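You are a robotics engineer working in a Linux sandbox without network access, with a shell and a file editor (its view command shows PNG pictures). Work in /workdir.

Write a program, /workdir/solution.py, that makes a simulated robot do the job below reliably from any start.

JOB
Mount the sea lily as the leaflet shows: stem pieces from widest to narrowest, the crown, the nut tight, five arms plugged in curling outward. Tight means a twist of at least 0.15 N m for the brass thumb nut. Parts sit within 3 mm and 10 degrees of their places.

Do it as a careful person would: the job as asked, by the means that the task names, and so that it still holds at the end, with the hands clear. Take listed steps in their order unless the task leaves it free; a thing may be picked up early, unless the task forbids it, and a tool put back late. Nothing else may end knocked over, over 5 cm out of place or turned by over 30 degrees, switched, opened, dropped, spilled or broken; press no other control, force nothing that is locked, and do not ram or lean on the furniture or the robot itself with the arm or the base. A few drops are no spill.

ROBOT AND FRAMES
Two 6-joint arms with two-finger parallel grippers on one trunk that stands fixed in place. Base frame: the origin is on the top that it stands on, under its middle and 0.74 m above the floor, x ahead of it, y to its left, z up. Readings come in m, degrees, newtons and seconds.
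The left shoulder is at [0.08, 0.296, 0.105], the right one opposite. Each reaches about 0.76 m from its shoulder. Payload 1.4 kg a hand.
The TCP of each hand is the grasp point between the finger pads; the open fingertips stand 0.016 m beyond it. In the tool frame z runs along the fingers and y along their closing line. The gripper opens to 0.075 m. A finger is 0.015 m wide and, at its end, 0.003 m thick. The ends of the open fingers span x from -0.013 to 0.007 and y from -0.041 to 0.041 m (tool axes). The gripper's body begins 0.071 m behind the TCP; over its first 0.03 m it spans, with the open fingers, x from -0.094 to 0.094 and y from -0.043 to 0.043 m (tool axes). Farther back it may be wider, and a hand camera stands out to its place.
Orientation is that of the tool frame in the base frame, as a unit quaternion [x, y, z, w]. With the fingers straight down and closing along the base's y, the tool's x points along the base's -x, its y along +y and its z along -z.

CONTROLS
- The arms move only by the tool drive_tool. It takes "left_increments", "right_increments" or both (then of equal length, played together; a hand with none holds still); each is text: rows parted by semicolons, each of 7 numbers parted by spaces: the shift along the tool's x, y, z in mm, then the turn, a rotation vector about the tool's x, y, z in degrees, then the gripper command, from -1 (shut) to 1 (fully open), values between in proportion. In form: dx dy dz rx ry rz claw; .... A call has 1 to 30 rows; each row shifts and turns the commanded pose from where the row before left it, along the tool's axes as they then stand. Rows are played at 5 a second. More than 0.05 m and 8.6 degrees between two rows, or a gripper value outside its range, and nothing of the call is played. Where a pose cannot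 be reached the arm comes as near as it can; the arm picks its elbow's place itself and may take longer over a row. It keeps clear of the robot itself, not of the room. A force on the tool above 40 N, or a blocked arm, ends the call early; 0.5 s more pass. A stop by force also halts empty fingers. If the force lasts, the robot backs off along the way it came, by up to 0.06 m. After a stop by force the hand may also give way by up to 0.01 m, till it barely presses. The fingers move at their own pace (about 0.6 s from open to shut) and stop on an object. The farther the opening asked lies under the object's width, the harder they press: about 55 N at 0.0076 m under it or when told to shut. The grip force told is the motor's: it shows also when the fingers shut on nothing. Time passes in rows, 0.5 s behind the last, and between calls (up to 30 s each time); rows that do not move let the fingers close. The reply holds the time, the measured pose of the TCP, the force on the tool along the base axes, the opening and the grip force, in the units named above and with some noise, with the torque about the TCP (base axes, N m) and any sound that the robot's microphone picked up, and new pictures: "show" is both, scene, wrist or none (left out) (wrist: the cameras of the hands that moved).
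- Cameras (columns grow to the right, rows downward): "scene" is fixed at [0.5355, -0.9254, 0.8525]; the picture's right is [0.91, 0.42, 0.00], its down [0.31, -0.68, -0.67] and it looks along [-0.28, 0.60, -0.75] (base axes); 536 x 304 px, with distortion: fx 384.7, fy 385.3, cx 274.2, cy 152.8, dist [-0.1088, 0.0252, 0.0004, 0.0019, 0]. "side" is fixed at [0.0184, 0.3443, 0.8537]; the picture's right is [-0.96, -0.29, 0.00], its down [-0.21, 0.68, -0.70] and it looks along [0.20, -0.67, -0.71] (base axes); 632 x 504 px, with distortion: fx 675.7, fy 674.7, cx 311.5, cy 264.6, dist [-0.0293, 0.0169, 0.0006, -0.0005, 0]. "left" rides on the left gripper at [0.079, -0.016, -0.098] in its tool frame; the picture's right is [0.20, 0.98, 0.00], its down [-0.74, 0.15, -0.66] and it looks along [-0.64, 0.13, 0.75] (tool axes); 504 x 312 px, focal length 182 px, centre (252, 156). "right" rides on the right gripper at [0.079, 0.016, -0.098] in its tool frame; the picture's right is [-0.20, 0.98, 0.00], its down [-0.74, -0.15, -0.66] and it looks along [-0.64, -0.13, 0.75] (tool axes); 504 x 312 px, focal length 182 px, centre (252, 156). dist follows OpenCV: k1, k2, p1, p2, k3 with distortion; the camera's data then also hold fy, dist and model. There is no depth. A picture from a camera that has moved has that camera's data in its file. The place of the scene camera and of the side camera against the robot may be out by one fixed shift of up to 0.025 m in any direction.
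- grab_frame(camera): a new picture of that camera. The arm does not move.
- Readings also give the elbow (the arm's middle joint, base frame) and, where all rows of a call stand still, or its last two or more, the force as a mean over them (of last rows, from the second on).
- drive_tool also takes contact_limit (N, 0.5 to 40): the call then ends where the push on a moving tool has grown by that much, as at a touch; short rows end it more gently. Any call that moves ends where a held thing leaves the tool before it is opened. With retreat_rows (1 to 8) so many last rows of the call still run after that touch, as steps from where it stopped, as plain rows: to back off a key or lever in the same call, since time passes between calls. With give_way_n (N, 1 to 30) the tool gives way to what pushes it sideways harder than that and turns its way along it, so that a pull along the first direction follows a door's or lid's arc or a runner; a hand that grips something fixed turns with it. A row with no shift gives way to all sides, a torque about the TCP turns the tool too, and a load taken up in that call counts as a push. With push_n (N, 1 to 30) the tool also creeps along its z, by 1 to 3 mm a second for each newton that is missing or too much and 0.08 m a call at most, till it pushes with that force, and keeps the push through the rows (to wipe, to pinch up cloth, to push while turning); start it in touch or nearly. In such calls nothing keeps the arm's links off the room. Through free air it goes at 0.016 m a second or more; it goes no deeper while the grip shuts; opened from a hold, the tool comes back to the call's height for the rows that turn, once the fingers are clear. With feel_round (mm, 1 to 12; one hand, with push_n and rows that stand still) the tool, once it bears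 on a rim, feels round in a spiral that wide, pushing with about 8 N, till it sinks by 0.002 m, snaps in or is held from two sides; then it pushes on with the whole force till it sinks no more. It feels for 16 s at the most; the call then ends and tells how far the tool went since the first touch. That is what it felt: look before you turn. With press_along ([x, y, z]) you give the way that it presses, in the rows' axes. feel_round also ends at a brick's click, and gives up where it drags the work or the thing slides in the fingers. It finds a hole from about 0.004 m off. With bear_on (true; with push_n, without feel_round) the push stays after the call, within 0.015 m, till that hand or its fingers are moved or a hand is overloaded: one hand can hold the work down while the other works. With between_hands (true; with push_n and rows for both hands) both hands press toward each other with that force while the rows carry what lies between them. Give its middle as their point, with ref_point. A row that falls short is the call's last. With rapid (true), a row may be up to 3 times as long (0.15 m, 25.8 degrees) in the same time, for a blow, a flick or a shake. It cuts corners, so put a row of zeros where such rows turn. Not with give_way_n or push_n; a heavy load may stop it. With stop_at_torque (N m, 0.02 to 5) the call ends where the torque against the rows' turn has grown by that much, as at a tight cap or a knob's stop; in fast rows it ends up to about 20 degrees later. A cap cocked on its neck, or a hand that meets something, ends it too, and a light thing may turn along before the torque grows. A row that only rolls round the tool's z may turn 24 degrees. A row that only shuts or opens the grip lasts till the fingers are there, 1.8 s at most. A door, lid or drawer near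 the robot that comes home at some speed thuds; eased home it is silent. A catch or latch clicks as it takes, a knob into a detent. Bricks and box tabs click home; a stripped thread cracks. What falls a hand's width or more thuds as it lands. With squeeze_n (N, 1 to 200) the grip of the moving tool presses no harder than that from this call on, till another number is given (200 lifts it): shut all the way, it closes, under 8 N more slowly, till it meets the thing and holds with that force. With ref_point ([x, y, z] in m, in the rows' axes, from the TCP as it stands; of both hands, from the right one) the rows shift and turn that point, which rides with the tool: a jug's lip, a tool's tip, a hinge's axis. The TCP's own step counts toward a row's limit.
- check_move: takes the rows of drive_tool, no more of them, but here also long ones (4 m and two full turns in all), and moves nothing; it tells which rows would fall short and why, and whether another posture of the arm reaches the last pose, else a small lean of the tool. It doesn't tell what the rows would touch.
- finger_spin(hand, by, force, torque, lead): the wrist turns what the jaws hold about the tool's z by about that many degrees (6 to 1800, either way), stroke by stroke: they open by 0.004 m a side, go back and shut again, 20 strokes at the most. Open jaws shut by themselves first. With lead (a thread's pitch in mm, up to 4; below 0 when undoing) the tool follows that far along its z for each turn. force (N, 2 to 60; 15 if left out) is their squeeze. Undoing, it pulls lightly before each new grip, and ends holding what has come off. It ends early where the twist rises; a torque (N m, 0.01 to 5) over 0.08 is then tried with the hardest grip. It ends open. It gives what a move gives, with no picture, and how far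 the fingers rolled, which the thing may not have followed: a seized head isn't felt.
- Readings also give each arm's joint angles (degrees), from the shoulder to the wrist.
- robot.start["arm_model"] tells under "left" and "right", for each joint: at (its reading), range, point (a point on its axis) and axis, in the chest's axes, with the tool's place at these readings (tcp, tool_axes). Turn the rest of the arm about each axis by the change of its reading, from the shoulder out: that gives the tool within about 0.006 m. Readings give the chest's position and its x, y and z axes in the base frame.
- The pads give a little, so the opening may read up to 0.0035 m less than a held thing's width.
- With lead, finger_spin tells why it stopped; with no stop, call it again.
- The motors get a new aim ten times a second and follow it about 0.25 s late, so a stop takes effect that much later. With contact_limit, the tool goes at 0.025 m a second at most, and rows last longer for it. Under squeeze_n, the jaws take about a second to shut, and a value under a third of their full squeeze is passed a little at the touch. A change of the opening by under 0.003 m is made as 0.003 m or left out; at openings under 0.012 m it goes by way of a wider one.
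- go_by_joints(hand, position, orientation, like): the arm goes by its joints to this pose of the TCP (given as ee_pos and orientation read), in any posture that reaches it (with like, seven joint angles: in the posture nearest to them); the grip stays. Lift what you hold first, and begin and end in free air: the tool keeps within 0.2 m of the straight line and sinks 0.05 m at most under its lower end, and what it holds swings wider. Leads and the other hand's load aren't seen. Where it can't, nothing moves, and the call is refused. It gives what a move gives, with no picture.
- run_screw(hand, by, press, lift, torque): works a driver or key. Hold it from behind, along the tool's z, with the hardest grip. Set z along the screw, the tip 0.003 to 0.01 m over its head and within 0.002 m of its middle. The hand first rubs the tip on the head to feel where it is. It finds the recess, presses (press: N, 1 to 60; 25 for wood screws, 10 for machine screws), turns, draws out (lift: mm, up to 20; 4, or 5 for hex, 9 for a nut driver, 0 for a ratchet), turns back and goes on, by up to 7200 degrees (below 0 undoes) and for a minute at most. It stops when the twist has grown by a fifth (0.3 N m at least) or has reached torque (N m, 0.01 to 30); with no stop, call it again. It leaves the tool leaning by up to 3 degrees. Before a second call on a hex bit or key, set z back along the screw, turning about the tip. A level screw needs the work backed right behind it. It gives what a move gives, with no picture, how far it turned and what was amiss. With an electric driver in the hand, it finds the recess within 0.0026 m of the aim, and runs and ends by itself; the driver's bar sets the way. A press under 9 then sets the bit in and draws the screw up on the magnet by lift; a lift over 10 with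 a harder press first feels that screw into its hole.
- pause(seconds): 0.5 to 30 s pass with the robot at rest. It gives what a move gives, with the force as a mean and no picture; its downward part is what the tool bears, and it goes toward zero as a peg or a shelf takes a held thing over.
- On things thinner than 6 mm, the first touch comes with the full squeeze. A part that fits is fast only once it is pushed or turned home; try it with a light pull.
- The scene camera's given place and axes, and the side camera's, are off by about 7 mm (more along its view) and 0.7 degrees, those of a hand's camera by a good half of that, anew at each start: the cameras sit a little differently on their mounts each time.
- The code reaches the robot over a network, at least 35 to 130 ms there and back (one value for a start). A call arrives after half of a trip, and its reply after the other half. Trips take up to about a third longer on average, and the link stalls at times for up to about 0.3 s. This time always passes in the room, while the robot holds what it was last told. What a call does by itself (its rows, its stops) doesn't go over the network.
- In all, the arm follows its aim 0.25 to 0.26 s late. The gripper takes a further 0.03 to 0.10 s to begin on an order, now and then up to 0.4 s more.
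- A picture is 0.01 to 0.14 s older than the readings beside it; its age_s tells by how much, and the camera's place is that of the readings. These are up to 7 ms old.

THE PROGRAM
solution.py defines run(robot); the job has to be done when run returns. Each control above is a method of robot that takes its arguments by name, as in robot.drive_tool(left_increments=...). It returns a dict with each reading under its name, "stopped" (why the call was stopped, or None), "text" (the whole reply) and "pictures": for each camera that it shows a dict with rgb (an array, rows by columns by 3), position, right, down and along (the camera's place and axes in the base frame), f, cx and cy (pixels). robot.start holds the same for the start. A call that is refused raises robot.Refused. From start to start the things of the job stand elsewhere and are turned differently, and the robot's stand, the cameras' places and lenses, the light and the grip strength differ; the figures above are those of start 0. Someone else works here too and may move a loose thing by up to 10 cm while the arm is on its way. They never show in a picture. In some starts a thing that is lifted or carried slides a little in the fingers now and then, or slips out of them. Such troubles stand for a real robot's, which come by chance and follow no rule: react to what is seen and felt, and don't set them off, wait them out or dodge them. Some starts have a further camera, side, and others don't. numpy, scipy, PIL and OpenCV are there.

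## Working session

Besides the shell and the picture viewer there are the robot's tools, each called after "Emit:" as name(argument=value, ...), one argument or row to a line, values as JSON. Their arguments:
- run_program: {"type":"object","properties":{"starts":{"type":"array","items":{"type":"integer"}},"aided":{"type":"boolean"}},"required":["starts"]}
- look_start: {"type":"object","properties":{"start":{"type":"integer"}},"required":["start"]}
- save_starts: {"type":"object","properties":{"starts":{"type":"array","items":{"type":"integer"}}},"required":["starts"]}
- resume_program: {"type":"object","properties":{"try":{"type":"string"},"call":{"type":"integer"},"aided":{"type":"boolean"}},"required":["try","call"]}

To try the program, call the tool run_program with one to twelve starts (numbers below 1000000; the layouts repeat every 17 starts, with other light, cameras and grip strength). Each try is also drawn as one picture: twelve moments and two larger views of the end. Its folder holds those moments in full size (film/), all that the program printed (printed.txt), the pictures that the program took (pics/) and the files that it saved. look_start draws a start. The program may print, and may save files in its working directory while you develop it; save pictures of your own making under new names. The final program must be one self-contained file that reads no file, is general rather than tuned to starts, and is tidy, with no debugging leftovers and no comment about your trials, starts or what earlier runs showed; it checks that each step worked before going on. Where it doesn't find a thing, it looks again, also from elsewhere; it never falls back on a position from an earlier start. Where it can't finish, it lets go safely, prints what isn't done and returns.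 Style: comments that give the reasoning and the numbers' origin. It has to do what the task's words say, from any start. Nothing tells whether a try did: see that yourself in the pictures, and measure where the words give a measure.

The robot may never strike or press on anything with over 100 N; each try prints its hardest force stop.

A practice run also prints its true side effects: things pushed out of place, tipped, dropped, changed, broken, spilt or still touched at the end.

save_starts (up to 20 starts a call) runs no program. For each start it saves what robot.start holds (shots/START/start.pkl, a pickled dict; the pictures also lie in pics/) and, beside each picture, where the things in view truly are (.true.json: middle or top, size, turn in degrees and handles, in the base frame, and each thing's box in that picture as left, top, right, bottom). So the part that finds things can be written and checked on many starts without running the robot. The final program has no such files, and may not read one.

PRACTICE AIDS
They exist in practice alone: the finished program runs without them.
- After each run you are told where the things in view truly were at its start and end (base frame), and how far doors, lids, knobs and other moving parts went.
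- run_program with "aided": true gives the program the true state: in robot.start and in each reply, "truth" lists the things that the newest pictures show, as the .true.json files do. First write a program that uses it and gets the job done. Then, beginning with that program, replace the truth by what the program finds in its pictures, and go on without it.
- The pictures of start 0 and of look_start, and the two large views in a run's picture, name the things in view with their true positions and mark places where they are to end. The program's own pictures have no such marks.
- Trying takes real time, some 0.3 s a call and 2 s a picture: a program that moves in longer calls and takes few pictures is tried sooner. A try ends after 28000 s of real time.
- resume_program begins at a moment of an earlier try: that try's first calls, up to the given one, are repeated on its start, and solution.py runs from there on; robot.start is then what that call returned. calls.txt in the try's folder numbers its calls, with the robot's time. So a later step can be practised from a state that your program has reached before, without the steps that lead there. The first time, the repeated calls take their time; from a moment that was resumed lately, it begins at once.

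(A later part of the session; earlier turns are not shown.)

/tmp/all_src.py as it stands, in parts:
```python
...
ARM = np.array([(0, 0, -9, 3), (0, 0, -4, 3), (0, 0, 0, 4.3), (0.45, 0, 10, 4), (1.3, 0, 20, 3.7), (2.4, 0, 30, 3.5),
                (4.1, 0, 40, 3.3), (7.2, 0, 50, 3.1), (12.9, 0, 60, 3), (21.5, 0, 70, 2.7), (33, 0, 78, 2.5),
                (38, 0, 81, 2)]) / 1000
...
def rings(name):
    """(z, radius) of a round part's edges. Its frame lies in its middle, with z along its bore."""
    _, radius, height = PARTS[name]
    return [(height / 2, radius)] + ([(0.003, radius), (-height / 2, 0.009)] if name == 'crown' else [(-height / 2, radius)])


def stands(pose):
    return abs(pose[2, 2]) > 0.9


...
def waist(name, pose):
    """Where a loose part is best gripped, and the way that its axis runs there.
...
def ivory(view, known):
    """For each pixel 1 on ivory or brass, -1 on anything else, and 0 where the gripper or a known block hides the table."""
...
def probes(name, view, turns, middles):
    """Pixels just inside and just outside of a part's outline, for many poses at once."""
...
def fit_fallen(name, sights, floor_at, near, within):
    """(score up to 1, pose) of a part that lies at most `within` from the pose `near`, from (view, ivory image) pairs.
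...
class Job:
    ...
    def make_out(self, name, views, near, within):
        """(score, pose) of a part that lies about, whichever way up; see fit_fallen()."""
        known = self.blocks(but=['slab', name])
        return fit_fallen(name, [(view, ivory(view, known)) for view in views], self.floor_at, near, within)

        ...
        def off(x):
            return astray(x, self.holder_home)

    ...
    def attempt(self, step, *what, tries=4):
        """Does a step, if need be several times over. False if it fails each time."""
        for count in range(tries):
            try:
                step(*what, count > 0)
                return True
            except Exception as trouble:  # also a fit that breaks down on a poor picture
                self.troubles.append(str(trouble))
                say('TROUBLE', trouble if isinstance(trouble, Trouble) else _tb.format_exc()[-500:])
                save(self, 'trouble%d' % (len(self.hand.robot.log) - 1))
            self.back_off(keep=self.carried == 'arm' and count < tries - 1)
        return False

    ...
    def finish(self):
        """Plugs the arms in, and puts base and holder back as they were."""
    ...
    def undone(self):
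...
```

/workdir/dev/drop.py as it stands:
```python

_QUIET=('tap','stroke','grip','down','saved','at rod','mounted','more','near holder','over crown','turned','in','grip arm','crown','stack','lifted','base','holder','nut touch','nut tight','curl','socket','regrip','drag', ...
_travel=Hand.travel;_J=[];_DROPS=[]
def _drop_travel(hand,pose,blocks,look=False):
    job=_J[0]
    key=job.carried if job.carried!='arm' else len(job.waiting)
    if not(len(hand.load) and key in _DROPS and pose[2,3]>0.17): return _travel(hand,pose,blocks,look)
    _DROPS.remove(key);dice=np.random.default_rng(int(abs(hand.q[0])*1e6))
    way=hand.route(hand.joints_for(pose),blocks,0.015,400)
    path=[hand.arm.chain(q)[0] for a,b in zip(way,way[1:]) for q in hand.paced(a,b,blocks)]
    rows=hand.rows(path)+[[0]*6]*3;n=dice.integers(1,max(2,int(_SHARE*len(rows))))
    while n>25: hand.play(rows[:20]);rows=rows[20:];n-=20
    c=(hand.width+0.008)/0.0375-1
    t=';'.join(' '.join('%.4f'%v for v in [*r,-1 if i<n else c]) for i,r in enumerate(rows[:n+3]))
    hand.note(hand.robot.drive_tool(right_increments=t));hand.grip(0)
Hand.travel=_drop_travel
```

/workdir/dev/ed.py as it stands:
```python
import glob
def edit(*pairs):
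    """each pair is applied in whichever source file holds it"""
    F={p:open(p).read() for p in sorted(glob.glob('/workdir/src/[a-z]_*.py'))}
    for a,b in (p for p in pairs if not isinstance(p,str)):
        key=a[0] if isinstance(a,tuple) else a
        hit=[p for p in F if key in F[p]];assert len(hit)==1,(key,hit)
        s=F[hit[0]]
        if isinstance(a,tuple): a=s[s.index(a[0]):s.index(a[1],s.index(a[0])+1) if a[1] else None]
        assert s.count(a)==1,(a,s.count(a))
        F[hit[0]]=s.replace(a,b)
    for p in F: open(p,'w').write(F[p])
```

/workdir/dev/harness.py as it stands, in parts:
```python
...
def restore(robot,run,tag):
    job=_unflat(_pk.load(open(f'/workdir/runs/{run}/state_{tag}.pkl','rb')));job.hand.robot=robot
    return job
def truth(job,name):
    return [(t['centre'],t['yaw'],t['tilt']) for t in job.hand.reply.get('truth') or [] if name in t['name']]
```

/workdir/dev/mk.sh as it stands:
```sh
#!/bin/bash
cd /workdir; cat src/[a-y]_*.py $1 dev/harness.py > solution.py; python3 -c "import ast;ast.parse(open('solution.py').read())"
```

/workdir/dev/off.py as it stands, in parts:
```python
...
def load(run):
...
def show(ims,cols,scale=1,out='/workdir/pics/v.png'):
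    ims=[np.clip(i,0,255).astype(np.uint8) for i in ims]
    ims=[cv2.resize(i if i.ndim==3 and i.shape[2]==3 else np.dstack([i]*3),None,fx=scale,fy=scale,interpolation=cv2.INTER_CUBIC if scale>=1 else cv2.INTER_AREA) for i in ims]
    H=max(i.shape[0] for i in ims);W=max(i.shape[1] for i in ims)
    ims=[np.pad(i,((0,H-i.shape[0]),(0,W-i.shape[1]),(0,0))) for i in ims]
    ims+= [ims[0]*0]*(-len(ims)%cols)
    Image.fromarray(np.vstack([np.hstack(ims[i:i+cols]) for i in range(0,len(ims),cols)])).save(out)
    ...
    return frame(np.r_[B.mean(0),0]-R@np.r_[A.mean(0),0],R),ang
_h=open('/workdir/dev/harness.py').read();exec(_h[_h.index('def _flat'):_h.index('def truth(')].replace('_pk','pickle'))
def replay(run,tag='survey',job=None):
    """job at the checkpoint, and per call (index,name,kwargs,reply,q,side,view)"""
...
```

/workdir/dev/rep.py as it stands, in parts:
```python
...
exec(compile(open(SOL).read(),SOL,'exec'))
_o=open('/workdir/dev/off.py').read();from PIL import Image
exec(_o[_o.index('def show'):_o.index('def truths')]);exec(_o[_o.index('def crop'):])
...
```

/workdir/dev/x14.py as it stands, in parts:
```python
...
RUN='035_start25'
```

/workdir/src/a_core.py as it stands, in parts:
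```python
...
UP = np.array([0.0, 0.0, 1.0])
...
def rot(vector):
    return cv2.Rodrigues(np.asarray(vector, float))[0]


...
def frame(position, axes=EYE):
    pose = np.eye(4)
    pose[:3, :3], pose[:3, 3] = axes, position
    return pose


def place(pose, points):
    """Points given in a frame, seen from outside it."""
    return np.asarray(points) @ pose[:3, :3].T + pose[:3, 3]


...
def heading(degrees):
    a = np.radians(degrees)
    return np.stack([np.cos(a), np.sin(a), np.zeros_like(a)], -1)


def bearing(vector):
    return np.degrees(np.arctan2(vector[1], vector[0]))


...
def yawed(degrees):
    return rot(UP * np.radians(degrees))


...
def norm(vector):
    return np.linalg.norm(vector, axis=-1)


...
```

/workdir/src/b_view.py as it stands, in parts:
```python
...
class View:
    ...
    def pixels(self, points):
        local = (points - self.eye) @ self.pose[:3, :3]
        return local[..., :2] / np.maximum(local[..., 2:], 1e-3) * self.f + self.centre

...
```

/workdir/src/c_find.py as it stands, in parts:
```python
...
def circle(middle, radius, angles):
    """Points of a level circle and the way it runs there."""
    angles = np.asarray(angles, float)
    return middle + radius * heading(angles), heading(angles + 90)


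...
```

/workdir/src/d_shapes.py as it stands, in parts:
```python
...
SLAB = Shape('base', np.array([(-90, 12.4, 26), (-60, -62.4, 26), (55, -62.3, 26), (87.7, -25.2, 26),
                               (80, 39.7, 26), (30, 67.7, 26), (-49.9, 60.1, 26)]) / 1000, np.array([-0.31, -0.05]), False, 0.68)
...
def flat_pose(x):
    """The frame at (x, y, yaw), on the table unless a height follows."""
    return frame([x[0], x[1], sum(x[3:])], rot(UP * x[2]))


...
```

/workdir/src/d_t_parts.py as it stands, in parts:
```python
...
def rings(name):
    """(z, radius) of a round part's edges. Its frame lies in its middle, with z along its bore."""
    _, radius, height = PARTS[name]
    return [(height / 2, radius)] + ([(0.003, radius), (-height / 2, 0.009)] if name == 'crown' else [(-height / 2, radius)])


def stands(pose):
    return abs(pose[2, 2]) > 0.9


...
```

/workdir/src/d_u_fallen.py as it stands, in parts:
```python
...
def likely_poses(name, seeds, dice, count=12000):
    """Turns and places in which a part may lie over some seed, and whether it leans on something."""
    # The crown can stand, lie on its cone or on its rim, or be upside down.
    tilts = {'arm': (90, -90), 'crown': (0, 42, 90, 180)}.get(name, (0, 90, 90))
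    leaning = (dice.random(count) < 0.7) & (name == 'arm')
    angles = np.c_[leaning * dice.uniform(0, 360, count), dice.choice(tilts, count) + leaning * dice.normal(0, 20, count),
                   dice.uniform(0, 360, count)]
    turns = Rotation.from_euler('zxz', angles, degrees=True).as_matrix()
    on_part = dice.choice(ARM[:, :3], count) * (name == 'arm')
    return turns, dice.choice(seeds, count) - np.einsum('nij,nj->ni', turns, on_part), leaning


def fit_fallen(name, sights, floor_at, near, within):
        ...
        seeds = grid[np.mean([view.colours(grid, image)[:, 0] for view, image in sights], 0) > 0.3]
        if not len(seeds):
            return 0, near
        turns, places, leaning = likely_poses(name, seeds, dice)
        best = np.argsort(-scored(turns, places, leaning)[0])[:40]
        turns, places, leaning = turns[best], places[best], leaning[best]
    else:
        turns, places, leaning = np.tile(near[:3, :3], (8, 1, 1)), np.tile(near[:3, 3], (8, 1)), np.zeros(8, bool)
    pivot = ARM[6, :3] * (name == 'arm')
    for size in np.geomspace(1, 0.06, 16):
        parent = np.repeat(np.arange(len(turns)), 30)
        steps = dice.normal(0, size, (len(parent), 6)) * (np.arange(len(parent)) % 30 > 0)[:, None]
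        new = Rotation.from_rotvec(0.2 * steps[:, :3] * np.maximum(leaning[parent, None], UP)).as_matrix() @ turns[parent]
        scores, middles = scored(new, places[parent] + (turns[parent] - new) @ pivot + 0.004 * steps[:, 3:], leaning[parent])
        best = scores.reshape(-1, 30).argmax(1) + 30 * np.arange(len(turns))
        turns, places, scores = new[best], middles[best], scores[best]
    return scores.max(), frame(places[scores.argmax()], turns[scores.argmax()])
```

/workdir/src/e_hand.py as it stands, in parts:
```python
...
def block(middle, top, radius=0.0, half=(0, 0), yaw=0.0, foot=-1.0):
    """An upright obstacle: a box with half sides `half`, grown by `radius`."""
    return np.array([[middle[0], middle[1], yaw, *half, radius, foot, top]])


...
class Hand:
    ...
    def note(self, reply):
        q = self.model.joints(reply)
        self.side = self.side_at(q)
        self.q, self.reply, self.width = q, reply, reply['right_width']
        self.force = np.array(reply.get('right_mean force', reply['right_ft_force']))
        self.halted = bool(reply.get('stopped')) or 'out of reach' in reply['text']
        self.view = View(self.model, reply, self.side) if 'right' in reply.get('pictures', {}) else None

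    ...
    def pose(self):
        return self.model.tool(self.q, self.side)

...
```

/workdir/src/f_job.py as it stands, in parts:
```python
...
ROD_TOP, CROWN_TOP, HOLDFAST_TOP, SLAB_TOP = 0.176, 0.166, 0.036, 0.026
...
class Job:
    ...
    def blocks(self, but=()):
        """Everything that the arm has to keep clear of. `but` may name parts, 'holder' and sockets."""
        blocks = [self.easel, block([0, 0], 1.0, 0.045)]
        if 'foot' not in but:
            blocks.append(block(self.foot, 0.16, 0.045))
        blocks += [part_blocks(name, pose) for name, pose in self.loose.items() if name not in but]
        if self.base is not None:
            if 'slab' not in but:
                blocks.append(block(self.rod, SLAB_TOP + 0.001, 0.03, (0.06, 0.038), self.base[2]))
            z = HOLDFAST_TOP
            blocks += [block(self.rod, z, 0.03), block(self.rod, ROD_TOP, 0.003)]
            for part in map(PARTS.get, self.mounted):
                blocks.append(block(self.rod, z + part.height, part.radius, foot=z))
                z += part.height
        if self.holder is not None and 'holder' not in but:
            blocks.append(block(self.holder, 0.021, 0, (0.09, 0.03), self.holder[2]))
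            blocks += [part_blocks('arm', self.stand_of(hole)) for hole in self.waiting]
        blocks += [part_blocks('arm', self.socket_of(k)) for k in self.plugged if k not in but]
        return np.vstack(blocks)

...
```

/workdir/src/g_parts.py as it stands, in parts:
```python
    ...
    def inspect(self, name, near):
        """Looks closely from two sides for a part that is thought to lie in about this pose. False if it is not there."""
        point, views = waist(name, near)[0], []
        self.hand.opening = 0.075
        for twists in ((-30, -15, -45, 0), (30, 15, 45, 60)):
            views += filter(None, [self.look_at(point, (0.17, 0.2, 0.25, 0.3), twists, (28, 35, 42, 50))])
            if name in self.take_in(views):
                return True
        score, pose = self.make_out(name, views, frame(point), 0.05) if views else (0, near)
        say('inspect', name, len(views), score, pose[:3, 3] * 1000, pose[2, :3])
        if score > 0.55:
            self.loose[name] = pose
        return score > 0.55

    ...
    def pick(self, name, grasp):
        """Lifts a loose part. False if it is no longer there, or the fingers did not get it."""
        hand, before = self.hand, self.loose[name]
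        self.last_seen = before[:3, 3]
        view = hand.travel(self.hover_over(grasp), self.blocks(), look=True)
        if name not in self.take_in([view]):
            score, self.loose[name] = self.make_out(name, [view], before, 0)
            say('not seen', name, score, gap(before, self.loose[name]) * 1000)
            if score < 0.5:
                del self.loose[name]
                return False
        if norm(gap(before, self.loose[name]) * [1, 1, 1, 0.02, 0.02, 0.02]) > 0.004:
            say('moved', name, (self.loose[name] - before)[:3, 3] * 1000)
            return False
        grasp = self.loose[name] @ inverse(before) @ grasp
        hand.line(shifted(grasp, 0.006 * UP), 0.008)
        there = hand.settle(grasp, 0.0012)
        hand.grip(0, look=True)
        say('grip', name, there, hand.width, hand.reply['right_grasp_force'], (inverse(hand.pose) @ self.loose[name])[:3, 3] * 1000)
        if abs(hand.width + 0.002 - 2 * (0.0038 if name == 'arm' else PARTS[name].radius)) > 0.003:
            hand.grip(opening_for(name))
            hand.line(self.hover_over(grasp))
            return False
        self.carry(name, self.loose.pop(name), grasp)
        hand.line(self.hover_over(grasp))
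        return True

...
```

Emit:
run_program(
  starts=[29,30,31,32],
  aided=true,
)

```text
start 29: the program ran to its end; ended at 1086 s after 468 calls; force stops 0; side effects: none; picture: runs/040_start29/film.png
truly, at the start (base frame, m): sea lily base middle [0.368, -0.281, 0.088], turned -78.0 degrees; widest stem piece middle [0.214, -0.364, 0.01], turned -28.0 degrees; wide stem piece middle [0.294, -0.055, 0.01], turned -40.0 degrees; middling stem piece middle [0.105, -0.186, 0.01], turned -68.0 degrees; narrow stem piece middle [0.164, -0.289, 0.01], turned -38.0 degrees; narrowest stem piece middle [0.199, -0.151, 0.01], turned -11.0 degrees; sea lily crown middle [0.423, -0.503, 0.015], turned -55.0 degrees; feathery arm middle [0.546, -0.387, 0.056], turned 34.0 degrees; feathery arm middle [0.565, -0.416, 0.056], turned 34.0 degrees; feathery arm middle [0.584, -0.444, 0.056], turned 34.0 degrees; feathery arm middle [0.603, -0.472, 0.056], turned 34.0 degrees; feathery arm middle [0.622, -0.5, 0.056], turned 34.0 degrees; brass thumb nut middle [0.268, -0.432, 0.006], turned -118.0 degrees; arm holder middle [0.569, -0.454, 0.011], turned -56.0 degrees; sea lily leaflet middle [0.588, -0.095, 0.133], turned -43.0 degrees
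truly, at the end (base frame, m): sea lily base middle [0.369, -0.281, 0.088], turned -78.0 degrees; widest stem piece middle [0.365, -0.283, 0.046], turned 23.0 degrees; wide stem piece middle [0.365, -0.282, 0.066], turned -125.0 degrees; middling stem piece middle [0.365, -0.282, 0.086], turned -145.0 degrees; narrow stem piece middle [0.366, -0.282, 0.106], turned -48.0 degrees; narrowest stem piece middle [0.365, -0.283, 0.126], turned -60.0 degrees; sea lily crown middle [0.366, -0.283, 0.151], turned -77.0 degrees; feathery arm middle [0.546, -0.387, 0.056], turned 34.0 degrees; feathery arm middle [0.565, -0.416, 0.056], turned 34.0 degrees; feathery arm middle [0.584, -0.444, 0.056], turned 34.0 degrees; feathery arm middle [0.603, -0.472, 0.056], turned 34.0 degrees; feathery arm middle [0.622, -0.5, 0.056], turned 34.0 degrees; brass thumb nut middle [0.49, -0.155, 0.006], turned 28.0 degrees; arm holder middle [0.569, -0.454, 0.011], turned -56.0 degrees; sea lily leaflet middle [0.589, -0.095, 0.133], turned -43.0 degrees
[44 120]    >> drive_tool {} heard: thud
[45 122] TROUBLE a part slipped out of the fingers
[62 187] inspect wide stem piece 2 0.4971 [ 358.78 -246.23   36.  ] [0. 0. 1.]
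[65 200] inspect wide stem piece 2 0.254 [ 353.02 -688.19   15.5 ] [0. 1. 0.]
[66 205] inspect wide stem piece 1 0.3997 [  85.27 -414.93   15.5 ] [0. 1. 0.]
[68 214] inspect wide stem piece 2 0.2465 [ 387.49 -723.37   15.5 ] [0. 1. 0.]
[68 214] TROUBLE the wide stem piece is nowhere to be seen
[87 286] inspect wide stem piece 2 0.5653 [ 359.16 -246.47   36.  ] [0. 0. 1.]
[89 291] not seen wide stem piece 0.6787 [ 1.1   1.68 -0.    0.    0.   11.35]
[300 616] TROUBLE a part slipped out of the fingers
[355 731]    >> drive_tool {} heard: thud
[356 732] TROUBLE a part slipped out of the fingers
[385 796]    >> drive_tool {} heard: thud
[386 797] TROUBLE a part slipped out of the fingers
[410 873] inspect nut 2 0.298 [ 254.69 -578.43   11.3 ] [0. 1. 0.]
[410 873] inspect nut 0 0 [   6.98 -332.07   11.3 ] [-0.  1.  0.]
[413 885] TROUBLE the nut is out of reach
[437 971] inspect nut 2 0.2981 [ 262.12 -586.13   11.3 ] [0. 1. 0.]
[440 983] TROUBLE the nut is out of reach
[462 1064] inspect nut 2 0.2977 [ 257.14 -580.68   11.3 ] [0. 1. 0.]
[462 1064] inspect nut 0 0 [   7.29 -332.46   11.3 ] [-0.  1.  0.]
[465 1075] TROUBLE the nut is out of reach
['the nut is not mounted', '5 of the arms are not plugged in']

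start 30: the program ran to its end; ended at 1303 s after 573 calls; force stops 0; side effects: none; picture: runs/040_start30/film.png
truly, at the start (base frame, m): sea lily base middle [0.328, -0.278, 0.088], turned -42.0 degrees; widest stem piece middle [0.176, -0.251, 0.01], turned -45.0 degrees; wide stem piece middle [0.17, -0.08, 0.01], turned -27.0 degrees; middling stem piece middle [0.099, -0.116, 0.01], turned -39.0 degrees; narrow stem piece middle [0.231, -0.449, 0.01], turned -7.0 degrees; narrowest stem piece middle [0.235, -0.202, 0.01], turned -52.0 degrees; sea lily crown middle [0.395, -0.523, 0.015], turned -20.0 degrees; feathery arm middle [0.462, -0.406, 0.056], turned 73.0 degrees; feathery arm middle [0.494, -0.416, 0.056], turned 73.0 degrees; feathery arm middle [0.527, -0.426, 0.056], turned 73.0 degrees; feathery arm middle [0.559, -0.436, 0.056], turned 73.0 degrees; feathery arm middle [0.592, -0.447, 0.056], turned 73.0 degrees; brass thumb nut middle [0.267, -0.406, 0.006], turned -103.0 degrees; sea lily leaflet middle [0.516, -0.032, 0.133], turned -51.0 degrees; arm holder middle [0.521, -0.444, 0.011], turned -17.0 degrees
truly, at the end (base frame, m): sea lily base middle [0.328, -0.277, 0.088], turned -42.0 degrees; widest stem piece middle [0.326, -0.28, 0.046], turned -31.0 degrees; wide stem piece middle [0.326, -0.28, 0.066], turned -96.0 degrees; middling stem piece middle [0.326, -0.279, 0.086], turned -89.0 degrees; narrow stem piece middle [0.326, -0.279, 0.106], turned 43.0 degrees; narrowest stem piece middle [0.326, -0.28, 0.126], turned -77.0 degrees; sea lily crown middle [0.327, -0.28, 0.151], turned -114.0 degrees; feathery arm middle [0.462, -0.406, 0.056], turned 73.0 degrees; feathery arm middle [0.494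, -0.416, 0.056], turned 73.0 degrees; feathery arm middle [0.527, -0.426, 0.056], turned 73.0 degrees; feathery arm middle [0.559, -0.436, 0.056], turned 73.0 degrees; feathery arm middle [0.592, -0.447, 0.056], turned 73.0 degrees; brass thumb nut middle [0.326, -0.28, 0.172], turned -93.0 degrees; arm holder middle [0.521, -0.444, 0.011], turned -17.0 degrees; sea lily leaflet middle [0.516, -0.032, 0.133], turned -51.0 degrees
[48 125]    >> drive_tool {} heard: thud
[49 126] TROUBLE a part slipped out of the fingers
[146 335]    >> drive_tool {} heard: thud
[147 336] TROUBLE a part slipped out of the fingers
[334 694]    >> drive_tool {} stopped in row 1 (right hand): the held thing left the tool
[335 695] TROUBLE a part slipped out of the fingers
[355 776] inspect crown 2 0.5974 [ 360.35 -517.2    17.31] [0.   0.67 0.74]
[357 782] not seen crown 0.632 [ -1.13   2.26  -0.     0.     0.   201.56]
[357 782] moved crown [-1.13  2.26 -0.  ]
[359 786] not seen crown 0.596 [   3.61   -2.      0.     -0.     -0.   -171.63]
[359 786] moved crown [ 3.61 -2.    0.  ]
[361 789] not seen crown 0.643 [ -1.35   1.32   0.     0.     0.   136.75]
[417 902]    >> drive_tool {} heard: thud
[418 904] TROUBLE a part slipped out of the fingers
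[567 1293]    >> drive_tool {'stop_at_torque': 0.2} stopped in row 10 (right hand): the torque grew by the amount asked
['5 of the arms are not plugged in']

start 31: the program ran to its end; ended at 257 s after 106 calls; force stops 0; side effects: none; picture: runs/040_start31/film.png
truly, at the start (base frame, m): sea lily base middle [0.421, -0.342, 0.088], turned -31.0 degrees; widest stem piece middle [0.227, -0.468, 0.01], turned -45.0 degrees; wide stem piece middle [0.324, -0.246, 0.01], turned -55.0 degrees; middling stem piece middle [0.202, -0.137, 0.01], turned -71.0 degrees; narrow stem piece middle [0.197, -0.361, 0.01], turned -21.0 degrees; narrowest stem piece middle [0.311, -0.392, 0.01], turned -59.0 degrees; sea lily crown middle [0.401, -0.531, 0.015], turned -83.0 degrees; feathery arm middle [0.526, -0.439, 0.056], turned 77.0 degrees; feathery arm middle [0.559, -0.447, 0.056], turned 77.0 degrees; feathery arm middle [0.593, -0.455, 0.056], turned 77.0 degrees; feathery arm middle [0.626, -0.463, 0.056], turned 77.0 degrees; feathery arm middle [0.659, -0.47, 0.056], turned 77.0 degrees; brass thumb nut middle [0.309, -0.458, 0.006], turned -145.0 degrees; arm holder middle [0.588, -0.473, 0.011], turned -13.0 degrees
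truly, at the end (base frame, m): sea lily base middle [0.421, -0.342, 0.088], turned -31.0 degrees; widest stem piece middle [0.42, -0.345, 0.046], turned -7.0 degrees; wide stem piece middle [0.375, -0.259, 0.01], turned -91.0 degrees; middling stem piece middle [0.202, -0.137, 0.01], turned -71.0 degrees; narrow stem piece middle [0.197, -0.361, 0.01], turned -21.0 degrees; narrowest stem piece middle [0.311, -0.392, 0.01], turned -59.0 degrees; sea lily crown middle [0.401, -0.531, 0.015], turned -83.0 degrees; feathery arm middle [0.526, -0.439, 0.056], turned 77.0 degrees; feathery arm middle [0.559, -0.447, 0.056], turned 77.0 degrees; feathery arm middle [0.593, -0.455, 0.056], turned 77.0 degrees; feathery arm middle [0.626, -0.463, 0.056], turned 77.0 degrees; feathery arm middle [0.659, -0.47, 0.056], turned 77.0 degrees; brass thumb nut middle [0.309, -0.458, 0.006], turned -145.0 degrees; arm holder middle [0.588, -0.473, 0.011], turned -13.0 degrees
[88 207]    >> drive_tool {} heard: thud
[89 209] TROUBLE a part slipped out of the fingers
[93 219] TROUBLE the wide stem piece is out of reach
[98 233] TROUBLE the wide stem piece is out of reach
[103 247] TROUBLE the wide stem piece is out of reach
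['the wide stem piece is not mounted', 'the middling stem piece is not mounted', 'the narrow stem piece is not mounted', 'the narrowest stem piece is not mounted', 'the crown is not mounted', 'the nut is not mounted', '5 of the arms are not plugged in']

start 32: the program ran to its end; ended at 1353 s after 592 calls; force stops 0; side effects: none; picture: runs/040_start32/film.png
truly, at the start (base frame, m): sea lily base middle [0.365, -0.308, 0.088], turned -40.0 degrees; widest stem piece middle [0.197, -0.268, 0.01], turned -17.0 degrees; wide stem piece middle [0.124, -0.157, 0.01], turned -27.0 degrees; middling stem piece middle [0.185, -0.115, 0.01], turned -80.0 degrees; narrow stem piece middle [0.216, -0.433, 0.01], turned -83.0 degrees; narrowest stem piece middle [0.243, -0.182, 0.01], turned -11.0 degrees; sea lily crown middle [0.404, -0.57, 0.015], turned -26.0 degrees; feathery arm middle [0.574, -0.447, 0.056], turned 9.0 degrees; feathery arm middle [0.58, -0.481, 0.056], turned 9.0 degrees; feathery arm middle [0.585, -0.514, 0.056], turned 9.0 degrees; feathery arm middle [0.591, -0.548, 0.056], turned 9.0 degrees; feathery arm middle [0.596, -0.581, 0.056], turned 9.0 degrees; brass thumb nut middle [0.289, -0.48, 0.006], turned -98.0 degrees; sea lily leaflet middle [0.486, -0.044, 0.133], turned -58.0 degrees; arm holder middle [0.567, -0.517, 0.011], turned -81.0 degrees
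truly, at the end (base frame, m): sea lily base middle [0.365, -0.307, 0.088], turned -40.0 degrees; widest stem piece middle [0.363, -0.31, 0.046], turned -11.0 degrees; wide stem piece middle [0.363, -0.31, 0.066], turned -144.0 degrees; middling stem piece middle [0.363, -0.309, 0.086], turned -144.0 degrees; narrow stem piece middle [0.363, -0.309, 0.106], turned -44.0 degrees; narrowest stem piece middle [0.363, -0.31, 0.126], turned -42.0 degrees; sea lily crown middle [0.451, -0.572, 0.015], turned 157.0 degrees; feathery arm middle [0.574, -0.447, 0.056], turned 9.0 degrees; feathery arm middle [0.58, -0.481, 0.056], turned 9.0 degrees; feathery arm middle [0.585, -0.514, 0.056], turned 9.0 degrees; feathery arm middle [0.591, -0.548, 0.056], turned 9.0 degrees; feathery arm middle [0.596, -0.581, 0.056], turned 9.0 degrees; brass thumb nut middle [0.289, -0.48, 0.006], turned -98.0 degrees; sea lily leaflet middle [0.486, -0.044, 0.133], turned -58.0 degrees; arm holder middle [0.567, -0.517, 0.011], turned -81.0 degrees
[58 148]    >> drive_tool {} heard: thud
[59 150] TROUBLE a part slipped out of the fingers
[75 210] inspect wide stem piece 2 0.7013 [ 339.97 -266.03   36.  ] [0. 0. 1.]
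[77 215] not seen wide stem piece 0.8387 [ -0.67   0.4    0.     0.     0.   381.61]
[77 215] moved wide stem piece [-0.67  0.4   0.  ]
[79 218] not seen wide stem piece 0.8561 [  0.13  -0.12   0.     0.     0.   -14.21]
[279 612] moved middling stem piece [ 46.75 -35.18   0.  ]
[431 916]    >> drive_tool {} heard: thud
[432 917] TROUBLE a part slipped out of the fingers
[526 1106]    >> drive_tool {} heard: thud
[527 1108] TROUBLE a part slipped out of the fingers
[543 1165] inspect crown 2 0.486 [ 446.87 -572.3    17.31] [0.   0.67 0.74]
[545 1174] inspect crown 2 0.1714 [ 394.7  -706.01   17.31] [0.   0.67 0.74]
[545 1174] inspect crown 0 0 [  -2.17 -280.14   29.2 ] [0. 1. 0.]
[547 1186] inspect crown 2 0.1927 [ 106.93 -415.82   17.31] [0.   0.67 0.74]
[547 1186] TROUBLE the crown is nowhere to be seen
[564 1246] inspect crown 2 0.451 [ 447.07 -578.85   17.31] [0.   0.67 0.74]
[566 1255] inspect crown 2 0.181 [ 379.47 -690.53   17.31] [0.   0.67 0.74]
[566 1255] inspect crown 0 0 [  -2.88 -276.47   29.2 ] [-0.  1.  0.]
[568 1263] inspect crown 2 0.2118 [ 427.48 -761.93   29.2 ] [0. 1. 0.]
[568 1263] TROUBLE the crown is nowhere to be seen
[585 1324] inspect crown 2 0.4951 [ 446.48 -571.97   17.31] [0.   0.67 0.74]
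[587 1333] inspect crown 2 0.1635 [ 326.21 -650.18   15.  ] [ 0.  0. -1.]
[587 1333] inspect crown 0 0 [  -2.8  -276.31   29.2 ] [0. 1. 0.]
[589 1345] inspect crown 2 0.1781 [ 109.96 -416.81   17.31] [0.   0.67 0.74]
[589 1345] TROUBLE the crown is nowhere to be seen
['the crown is not mounted', 'the nut is not mounted', '5 of the arms are not plugged in']
```

```bash
cd /workdir && cat > /tmp/d.py <<'EOF'
exec(open('/workdir/dev/off.py').read())
ims=[]
for run,tag,name,calls,at in (('040_start32','trouble547','crown',(542,543),(.447,-.572)),('040_start30','trouble335','crown',(354,355),(.36,-.517)),('040_start29','trouble68','wide stem piece',(61,62),(.359,-.246)),('040_start31','trouble93','wide stem piece',(91,92),(.365,-.259))):
    job,L=replay(run,tag);V=[L[i]['v'] for i in calls if L[i] and L[i]['v']]
    s,p=job.make_out(name,V,frame([*at,0]),0.05);print(s,p[:3,3],p[2,:3])
    for v in V:
        ce=np.round(v.pixels(p[:3,3]));iv=ivory(v,job.blocks(but=['slab',name]))
        for src in (v.rgb,np.dstack([127+127*iv]*3)):
            im=cv2.resize(cv2.getRectSubPix(np.float32(src),(110,110),tuple(ce-0.5)),None,fx=1.5,fy=1.5)
            for P,col in zip(probes(name,v,p[None,:3,:3],p[None,:3,3]),((0,0,255),(0,255,0))):
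                for q in P[0]: cv2.circle(im,tuple(np.int32((q-ce+55.5)*1.5)),1,col,-1)
            ims.append(im)
show(ims,8,1)
EOF
python3 /tmp/d.py; grep -n "^SLAB\|^HOLDER" -A2 src/*.py
```

```text
0.48544858396053314 [ 0.45 -0.57  0.02] [0.   0.67 0.74]
0.597400426864624 [ 0.36 -0.52  0.02] [-0.    0.67  0.74]
0.693831205368042 [ 0.36 -0.25  0.04] [0. 0. 1.]
0.4502227306365967 [ 0.37 -0.25  0.02] [-0.  1.  0.]
src/d_shapes.py:5:SLAB = Shape('base', np.array([(-90, 12.4, 26), (-60, -62.4, 26), (55, -62.3, 26), (87.7, -25.2, 26),
src/d_shapes.py-6-                               (80, 39.7, 26), (30, 67.7, 26), (-49.9, 60.1, 26)]) / 1000, np.array([-0.31, -0.05]), False, 0.68)
src/d_shapes.py:7:HOLDER = Shape('arm holder', np.array([(-90, -30, 20), (90, -30, 20), (90, 30, 20), (-90, 30, 20)]) / 1000,
src/d_shapes.py-8-               np.array([-0.12, 0.30]), True, 0.36)
src/d_shapes.py-9-TABLE_TINT = (0.32, 0.06)
```

View /workdir/pics/v.png

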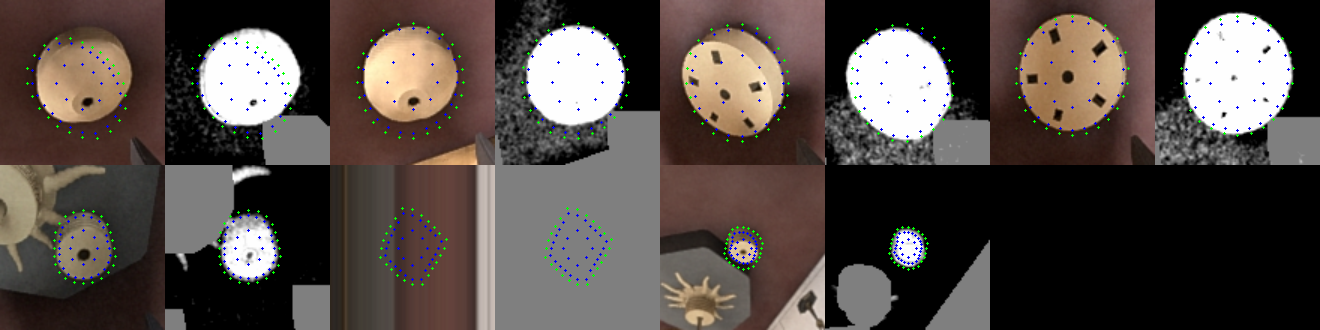

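```bash
cd /workdir && cat > /tmp/d2.py <<'EOF'
exec(open('/workdir/dev/off.py').read())
ims=[]
for run,tag,name,calls,at,tilts in (('040_start32','trouble547','crown',(542,543),(.440,-.572),(180,)),('040_start30','trouble335','crown',(354,355),(.36,-.517),(20,25,30,35,42,50))):
  job,L=replay(run,tag);V=[L[i]['v'] for i in calls if L[i] and L[i]['v']];R=[]
  for t in tilts:
    s,p=max((job.make_out(name,V,frame([*at,0],yawed(y)@rot([np.radians(t),0,0])),0) for y in range(0,360,60)),key=lambda a:a[0]);print(t,s,p[:3,3]*1000,p[2,:3]);R.append((s,p))
  p=max(R,key=lambda a:a[0])[1]
  for v in V:
        ce=np.round(v.pixels(p[:3,3]));print(v.eye,ce)
        im=cv2.resize(cv2.getRectSubPix(np.float32(v.rgb),(110,110),tuple(ce-0.5)),None,fx=2,fy=2)
        for z,r in rings(name):
            for q in v.pixels(place(p,r*heading(np.arange(0,360,10))+z*UP)): cv2.circle(im,tuple(np.int32((q-ce+55.5)*2)),1,(0,0,255),-1)
        ims.append(im)
show(ims,8,1)
EOF
python3 /tmp/d2.py
```

```text
180 0.40622079372406006 [ 449.92 -577.4    15.  ] [ 0.  0. -1.]
[ 0.39 -0.48  0.16] [277.  89.]
[ 0.34 -0.56  0.16] [263.  90.]
20 0.7190212607383728 [ 355.45 -516.16   17.17] [0.   0.34 0.94]
25 0.7683257460594177 [ 356.01 -515.95   17.4 ] [0.   0.42 0.91]
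30 0.7765846252441406 [ 357.15 -516.12   17.49] [0.   0.5  0.87]
35 0.7171190679073334 [ 358.04 -516.55   17.45] [0.   0.57 0.82]
42 0.5972284376621246 [ 360.38 -517.27   17.31] [0.   0.67 0.74]
50 0.5947949886322021 [ 360.27 -516.65   20.44] [0.   0.77 0.64]
[ 0.32 -0.44  0.17] [267.  81.]
[ 0.27 -0.51  0.17] [267.  80.]
```

View /workdir/pics/v.png

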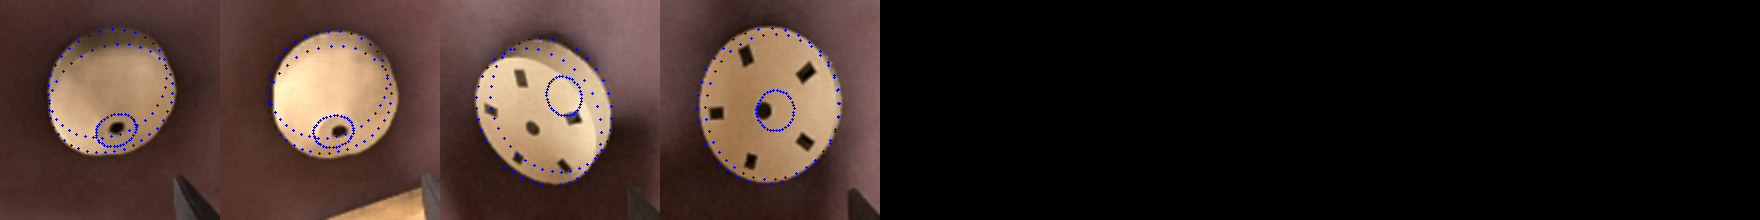

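```bash
cd /workdir && cat > /tmp/d3.py <<'EOF'
exec(open('/workdir/dev/off.py').read())
job,L=replay('040_start32','trouble547');V=[L[i]['v'] for i in (542,543)];name='crown'
S=[(v,ivory(v,job.blocks(but=['slab',name]))) for v in V];R=[]
for r0,r1,r2 in product((28,29.2),(24,26,28),(17,19,21,23)):
    rings=lambda n:np.array([(15,29.2),(2,r0),(-5,r1),(-10,r2),(-15,9)])/1000
    s,p=fit_fallen(name,S,job.floor_at,frame([.448,-.575,0],rot([np.pi,0,0])),0);R.append((round(float(s),3),r0,r1,r2))
print(sorted(R)[::-1][:8])
EOF
python3 /tmp/d3.py; python3 - <<'EOF'
import json,glob
for t in json.load(open(sorted(glob.glob('/workdir/shots/*/pics/*scene.true.json'))[0])):
    if isinstance(t,dict) and ('crown' in t['name'] or 'leaf' in t['name']): print(t)
EOF
```

```text
[(0.75, 29.2, 28, 23), (0.75, 29.2, 28, 21), (0.75, 29.2, 28, 19), (0.75, 29.2, 28, 17), (0.732, 28, 28, 23), (0.732, 28, 28, 21), (0.732, 28, 28, 19), (0.732, 28, 28, 17)]
```

```bash
cd /workdir && cat > /tmp/e4.py <<'EOF'
exec(open('dev/ed.py').read())
edit(
("[(0.003, radius), (-height / 2, 0.009)]","[(-0.0045, 0.0285), (-height / 2, 0.009)]"),
("'crown': (0, 42, 90, 180)","'crown': (0, 28, 90, 180)"),
("return abs(pose[2, 2]) > 0.9\n","return abs(pose[..., 2, 2]) > 0.92\n"),
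("    pivot = ARM[6, :3] * (name == 'arm')\n","    pivot, turnable = ARM[6, :3] * (name == 'arm'), np.maximum(leaning[:, None], ~stands(turns)[:, None] * UP)\n"),
("np.maximum(leaning[parent, None], UP))","turnable[parent])"),
("""        if score > 0.55:
            self.loose[name] = pose
        return score > 0.55""","""        if score > 0.45:
            self.loose[name] = pose
        return score > 0.45"""),
("            if score < 0.5:\n                del","            if score < 0.45:\n                del"),
("""                blocks.append(block(self.rod, SLAB_TOP + 0.001, 0.03, (0.06, 0.038), self.base[2]))
""","""                corners = place(flat_pose(self.base), SLAB.corners)
                for corner, side in zip(corners, np.roll(corners, -1, 0) - corners):
                    middle = corner + side / 2 + 0.025 * heading(bearing(side) + 90)
                    blocks.append(block(middle, SLAB_TOP + 0.001, 0.001, (norm(side) / 2, 0.025), np.radians(bearing(side))))
"""))
EOF
python3 /tmp/e4.py
python3 - <<'EOF'
s=open('/workdir/dev/harness.py').read()
s=s.replace("job.hand.robot=robot\n    return job","job.hand.robot=robot\n    job.__dict__.setdefault('unchecked',[]);job.__dict__.setdefault('troubles',[])\n    return job")
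open('/workdir/dev/harness.py','w').write(s)
EOF
cat > dev/mkdrop.sh <<'EOF'
#!/bin/bash
# RUN, list of len(waiting) at which to drop, share of the way
cd /workdir; cat dev/drop.py - > dev/x16.py <<E2
_SHARE=$3
_QUIET=tuple(q for q in _QUIET if q not in('plan','grip'))
def run(robot):
    job=restore(robot,'$1','tight');job.hand.note(robot.start);_J.append(job);_DROPS.extend($2)
    job.finish();print(job.undone())
E2
dev/mk.sh dev/x16.py
EOF
chmod +x dev/mkdrop.sh; dev/mkdrop.sh 034_start2 "[4,2,0]" 0.35; grep -n "restore" dev/x14.py
```

```text
23:    job=restore(robot,RUN,'tight');hand=job.hand;dice=np.random.default_rng(int(job.base[0]*1e6));job.base_home=job.base
```

Emit:
resume_program(
  try="034_start2",
  call=433,
  aided=true,
)

```text
start 2: the program ran to its end; ended at 4091 s after 1239 calls; force stops 0; side effects: lily arm1 is still touched; picture: runs/041_start2/film.png
truly, at the start (base frame, m): sea lily base middle [0.361, -0.298, 0.088], turned -53.0 degrees; widest stem piece middle [0.223, -0.361, 0.01], turned -82.0 degrees; wide stem piece middle [0.142, -0.254, 0.01], turned -49.0 degrees; middling stem piece middle [0.096, -0.181, 0.01], turned -8.0 degrees; narrow stem piece middle [0.157, -0.388, 0.01], turned -23.0 degrees; narrowest stem piece middle [0.244, -0.124, 0.01], turned -9.0 degrees; sea lily crown middle [0.361, -0.538, 0.015], turned -37.0 degrees; feathery arm middle [0.438, -0.417, 0.056], turned 47.0 degrees; feathery arm middle [0.463, -0.44, 0.056], turned 47.0 degrees; feathery arm middle [0.487, -0.463, 0.056], turned 47.0 degrees; feathery arm middle [0.512, -0.487, 0.056], turned 47.0 degrees; feathery arm middle [0.537, -0.51, 0.056], turned 47.0 degrees; brass thumb nut middle [0.273,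 -0.452, 0.006], turned -162.0 degrees; arm holder middle [0.475, -0.477, 0.011], turned -43.0 degrees
truly, at the end (base frame, m): sea lily base middle [0.36, -0.318, 0.088], turned -163.0 degrees; widest stem piece middle [0.359, -0.316, 0.046], turned -149.0 degrees; wide stem piece middle [0.359, -0.316, 0.066], turned 175.0 degrees; middling stem piece middle [0.359, -0.315, 0.086], turned -155.0 degrees; narrow stem piece middle [0.359, -0.316, 0.106], turned -47.0 degrees; narrowest stem piece middle [0.359, -0.315, 0.126], turned -164.0 degrees; sea lily crown middle [0.359, -0.316, 0.151], turned -91.0 degrees; feathery arm middle [0.182, -0.44, 0.003], turned 21.0 degrees; feathery arm middle [0.348, -0.354, 0.201], turned -109.0 degrees; feathery arm middle [0.523, -0.451, 0.02], turned -20.0 degrees; feathery arm middle [0.391, -0.34, 0.201], turned -37.0 degrees; feathery arm middle [0.55, -0.446, 0.004], turned 147.0 degrees; brass thumb nut middle [0.359, -0.316, 0.172], turned 107.0 degrees; arm holder middle [0.472, -0.475, 0.011], turned -44.0 degrees; sea lily leaflet middle [0.525, -0.168, 0.133], turned -47.0 degrees
 [-0.9   0.04  0.43]
[1143 3859] plan arm [ 161.33 -419.62    6.91] 38.64 -0 (array([ 205.65, -422.03,   21.88]), np.float64(40.0), np.float64(-7.353502306762561e-15))
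[1144 3862] not seen arm 0.8094 [ 0.27  0.18 -0.    0.   -0.    1.53]
[1147 3867] grip arm True 0.0057 54 [41.73  0.36 14.53]
[1156 3885] inspect arm 2 0.7891 [ 164.8  -419.23   12.27] [-0.94 -0.12  0.32]
[1157 3887] plan arm [ 164.8  -419.23   12.27] 35.72 -0 (array([ 205.65, -422.03,   21.62]), np.float64(100.0), np.float64(-2.643415286347713e-15))
[1158 3889] not seen arm 0.7427 [ 1.61 -0.23  0.   -0.   -0.    7.25]
[1161 3894] grip arm True 0.0057 53.8 [43.29 -0.98  9.16]
[1170 3917] inspect arm 2 0.6697 [ 173.54 -445.19   42.03] [ 0.19  0.79 -0.58]
[1171 3918] plan arm [ 173.54 -445.19   42.03] 79.35 -0 (array([ 205.65, -422.03,   17.42]), np.float64(60.0), np.float64(-5.226183059251231e-15))
[1172 3923] not seen arm 0.5922 [  9.49  -1.96   0.     0.    -0.   329.29]
[1172 3923] moved arm [ 9.49 -1.96  0.  ]
[1173 3924] plan arm [ 183.03 -447.15   42.03] 96.01 -0 (array([ 205.65, -422.03,   17.42]), np.float64(60.0), np.float64(-4.7091052045104225e-15))
[1174 3927] not seen arm 0.6158 [ 4.43  4.09  0.   -0.   -0.   56.01]
[1174 3927] moved arm [4.43 4.09 0.  ]
[1175 3928] plan arm [ 187.46 -443.06   42.03] 97.38 -0 (array([ 205.65, -422.03,   17.42]), np.float64(60.0), np.float64(-5.2261830592512285e-15))
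[1176 3930] not seen arm 0.5841 [ 4.02  5.46 -0.    0.   -0.   33.75]
[1176 3930] moved arm [ 4.02  5.46 -0.  ]
[1177 3931] plan arm [ 191.49 -437.6    42.03] 97.24 -0 (array([ 205.65, -422.03,   17.42]), np.float64(60.0), np.float64(-2.491886620701732e-15))
[1178 3933] not seen arm 0.576 [  6.32   5.48  -0.    -0.     0.   110.9 ]
[1178 3933] moved arm [ 6.32  5.48 -0.  ]
[1179 3934] plan arm [ 197.81 -432.11   42.03] 101.1 -0 (array([ 205.65, -422.03,   17.42]), np.float64(60.0), np.float64(8.828005705775373e-15))
[1180 3936] not seen arm 0.5213 [ 0.21  0.13 -0.    0.   -0.   15.01]
[1184 3943] grip arm True 0.0057 54.1 [ 36.69   7.97 -24.68]
[1192 3962] inspect arm 2 0.5238 [ 213.43 -421.53    7.69] [-0.19 -0.83  0.52]
[1192 3962] TROUBLE could not take hold of the arm
[1201 3983] TROUBLE the fingers did not get the arm
[1220 4034] TROUBLE the fingers did not get the arm
[1228 4059] TROUBLE the fingers did not get the arm
[1237 4086] TROUBLE the fingers did not get the arm
[1239 4091] DONE [1] -110.3 -0.01956
['3 of the arms are not plugged in', 'the base is not back in its place']
```

```bash
cd /workdir && sed 's/np.float64//g;s/[0-9.]*e-1[0-9]/0/g;s/array//' runs/041_start2/printed.txt | cut -c1-130 | head -42; cat > /tmp/ov.py <<'EOF'
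exec(open('/workdir/dev/off.py').read())
import re
run=sys.argv[1];ims=[]
txt=open(f'/workdir/runs/{run}/printed.txt').read()
tags=sorted(int(re.findall(r'trouble(\d+)',f)[0]) for f in glob.glob(f'/workdir/runs/{run}/state_trouble*'))
job,L=replay(run,'trouble%d'%tags[0])
for n in map(int,sys.argv[2:]):
    job=restore(None,run,'trouble%d'%min(tags,key=lambda t:abs(t-n)));job.loose={}
    m=re.search(r'\[%d \d+\] inspect arm (\d) \S+ \[(.*?)\]'%n,txt);c=np.array(m[2].split(),float)/1000
    V=[l['v'] for l in L[:n+1] if l and l['v']][-int(m[1]):]
    s,p=job.make_out('arm',V,frame(c),0.08);print(n,s,p[:3,3]*1000,p[2,:3],[(t['centre'],t['tilt']) for t in L[n]['r']['truth'] if 'feath' in t['name'] and t['centre'][2]<0.05])
    for v in V:
        ce=np.round(v.pixels(waist('arm',p)[0]));iv=ivory(v,job.blocks(but=['slab']))
        for src in (v.rgb,np.dstack([127+127*iv]*3)):
            im=cv2.resize(cv2.getRectSubPix(np.float32(src),(150,150),tuple(ce-0.5)),None,fx=1.3,fy=1.3)
            for P,col in zip(probes('arm',v,p[None,:3,:3],p[None,:3,3]),((0,0,255),(0,255,0))):
                for q in P[0]: cv2.circle(im,tuple(np.int32((q-ce+75.5)*1.3)),1,col,-1)
            ims.append(im)
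show(ims,8,1)
EOF
python3 /tmp/ov.py 041_start2 1156 1170
```

```text
[15 964] TROUBLE a part slipped out of the fingers
[80 1145] inspect arm 1 0.5731 [ -53.54 -224.11   35.37] [-0.94 -0.33  0.03]
[86 1147] plan arm [ -53.54 -224.11   35.37] -27.99 -30 (([ 125.08, -121.36,   31.89]), (-40.0), (-30.000000000000004))
[87 1154] not seen arm 0.4084 [-22.2   -4.62  -0.     0.     0.    68.5 ]
[102 1217] inspect arm 0 0 [  -7.83 -204.47   62.52] [-0.46 -0.71 -0.53]
[106 1244] inspect arm 2 0.4723 [ 427.31 -395.12   38.29] [-0.98 -0.18  0.01]
[107 1246] plan arm [ 427.31 -395.12   38.29] 51.95 15 (([ 311.25, -444.9 ,   33.83]), (60.0), (14.999999999999996))
[108 1248] not seen arm 0.6682 [  3.65   5.64   0.     0.    -0.   -26.67]
[108 1248] moved arm [3.65 5.64 0.  ]
[109 1250] plan arm [ 430.96 -389.48   38.29] 49.66 15 (([ 311.25, -444.9 ,   33.83]), (60.0), (14.999999999999996))
[110 1251] not seen arm 0.7211 [ 0.52  1.34  0.    0.    0.   19.84]
[113 1257] grip arm True 0.0054 54.2 [ 42.42  -1.8  -16.45]
[121 1276] inspect arm 2 0.685 [ 261.64 -468.65   18.22] [-0.94  0.22  0.24]
[122 1278] plan arm [ 261.64 -468.65   18.22] 58.87 -0 (([ 251.61, -460.6 ,   24.31]), (40.00000000000003), (-0))
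[123 1281] not seen arm 0.778 [-3.09 -3.14  0.    0.    0.   30.43]
[123 1281] moved arm [-3.09 -3.14  0.  ]
[124 1282] plan arm [ 258.54 -471.79   18.22] 61.33 -0 (([ 251.61, -460.6 ,   24.31]), (40.0), (-0))
[125 1284] not seen arm 0.7513 [ 0.48  0.09  0.    0.   -0.    1.51]
[130 1293] grip arm True 0.0057 53.8 [45.04  1.67  4.98]
[140 1314] inspect arm 2 0.762 [ 206.04 -459.01   13.66] [-0.94 -0.15  0.3 ]
[141 1316] plan arm [ 206.04 -459.01   13.66] 36.66 -0 (([ 228.63, -441.31,   22.25]), (-40.0), (-0))
[142 1318] not seen arm 0.749 [-3.65  0.18  0.    0.    0.   -9.42]
[146 1325] grip arm True 0.0057 54.2 [43.81 -1.39  8.33]
[154 1342] inspect arm 2 0.712 [ 221.61 -397.93    7.16] [-0.88 -0.05  0.46]
[155 1344] plan arm [ 221.61 -397.93    7.16] -41.47 -0 (([ 224.64, -394.9 ,   23.48]), (-40.0), (-0))
[156 1350] not seen arm 0.8141 [ 0.43 -0.22 -0.   -0.   -0.    1.79]
[159 1355] grip arm True 0.0057 53.7 [43.48 -0.28 16.17]
[168 1371] inspect arm 2 0.7049 [ 210.27 -355.8    11.44] [-0.94  0.03  0.33]
[169 1373] plan arm [ 210.27 -355.8    11.44] -37.25 -0 (([ 238.64, -364.88,   21.3 ]), (100.0), (-0))
[170 1378] not seen arm 0.8167 [  0.94   2.94   0.     0.     0.   -70.96]
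[175 1387] grip arm True 0.0057 53.9 [44.49 -0.05  9.29]
[181 1404]    >> drive_tool {} the right forearm leant on something, up to 5 N
[187 1426] inspect arm 2 0.7559 [ 227.28 -408.83   16.22] [ 0.34  0.89 -0.29]
[188 1428] plan arm [ 227.28 -408.83   16.22] -90.73 -10 (([ 224.64, -394.9 ,   15.73]), (-39.99999999999997), (-9.999999999999995
[190 1438] not seen arm 0.5209 [  7.41   4.2    0.     0.    -0.   513.34]
[190 1438] moved arm [7.41 4.2  0.  ]
[191 1440] plan arm [ 234.69 -404.63   16.22] 117.2 -0 (([ 224.64, -394.9 ,   14.68]), (-59.999999999999986), (-0))
[193 1453] not seen arm 0.619 [  -3.09   -4.59    0.      0.     -0.   -147.91]
[193 1453] moved arm [-3.09 -4.59  0.  ]
[194 1454] plan arm [ 231.6  -409.22   16.22] 109.9 -0 (([ 224.64, -394.9 ,   14.68]), (-60.0), (-0))
[195 1456] not seen arm 0.6271 [ -1.01  -1.88  -0.     0.     0.   -16.15]
[197 1459]    >> drive_tool {} the right forearm leant on something, up to 7 N
1156 0.7909328556060791 [ 162.4  -421.52    7.  ] [-0.89  0.04  0.44] [([0.212, -0.426, 0.004], 69), ([0.523, -0.451, 0.02], 112), ([0.55, -0.446, 0.004], 91)]
1170 0.6634808993339538 [ 177.45 -422.8    66.24] [ 0.    0.61 -0.79] [([0.21, -0.432, 0.004], 69), ([0.523, -0.451, 0.02], 112), ([0.55, -0.446, 0.004], 91)]
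```

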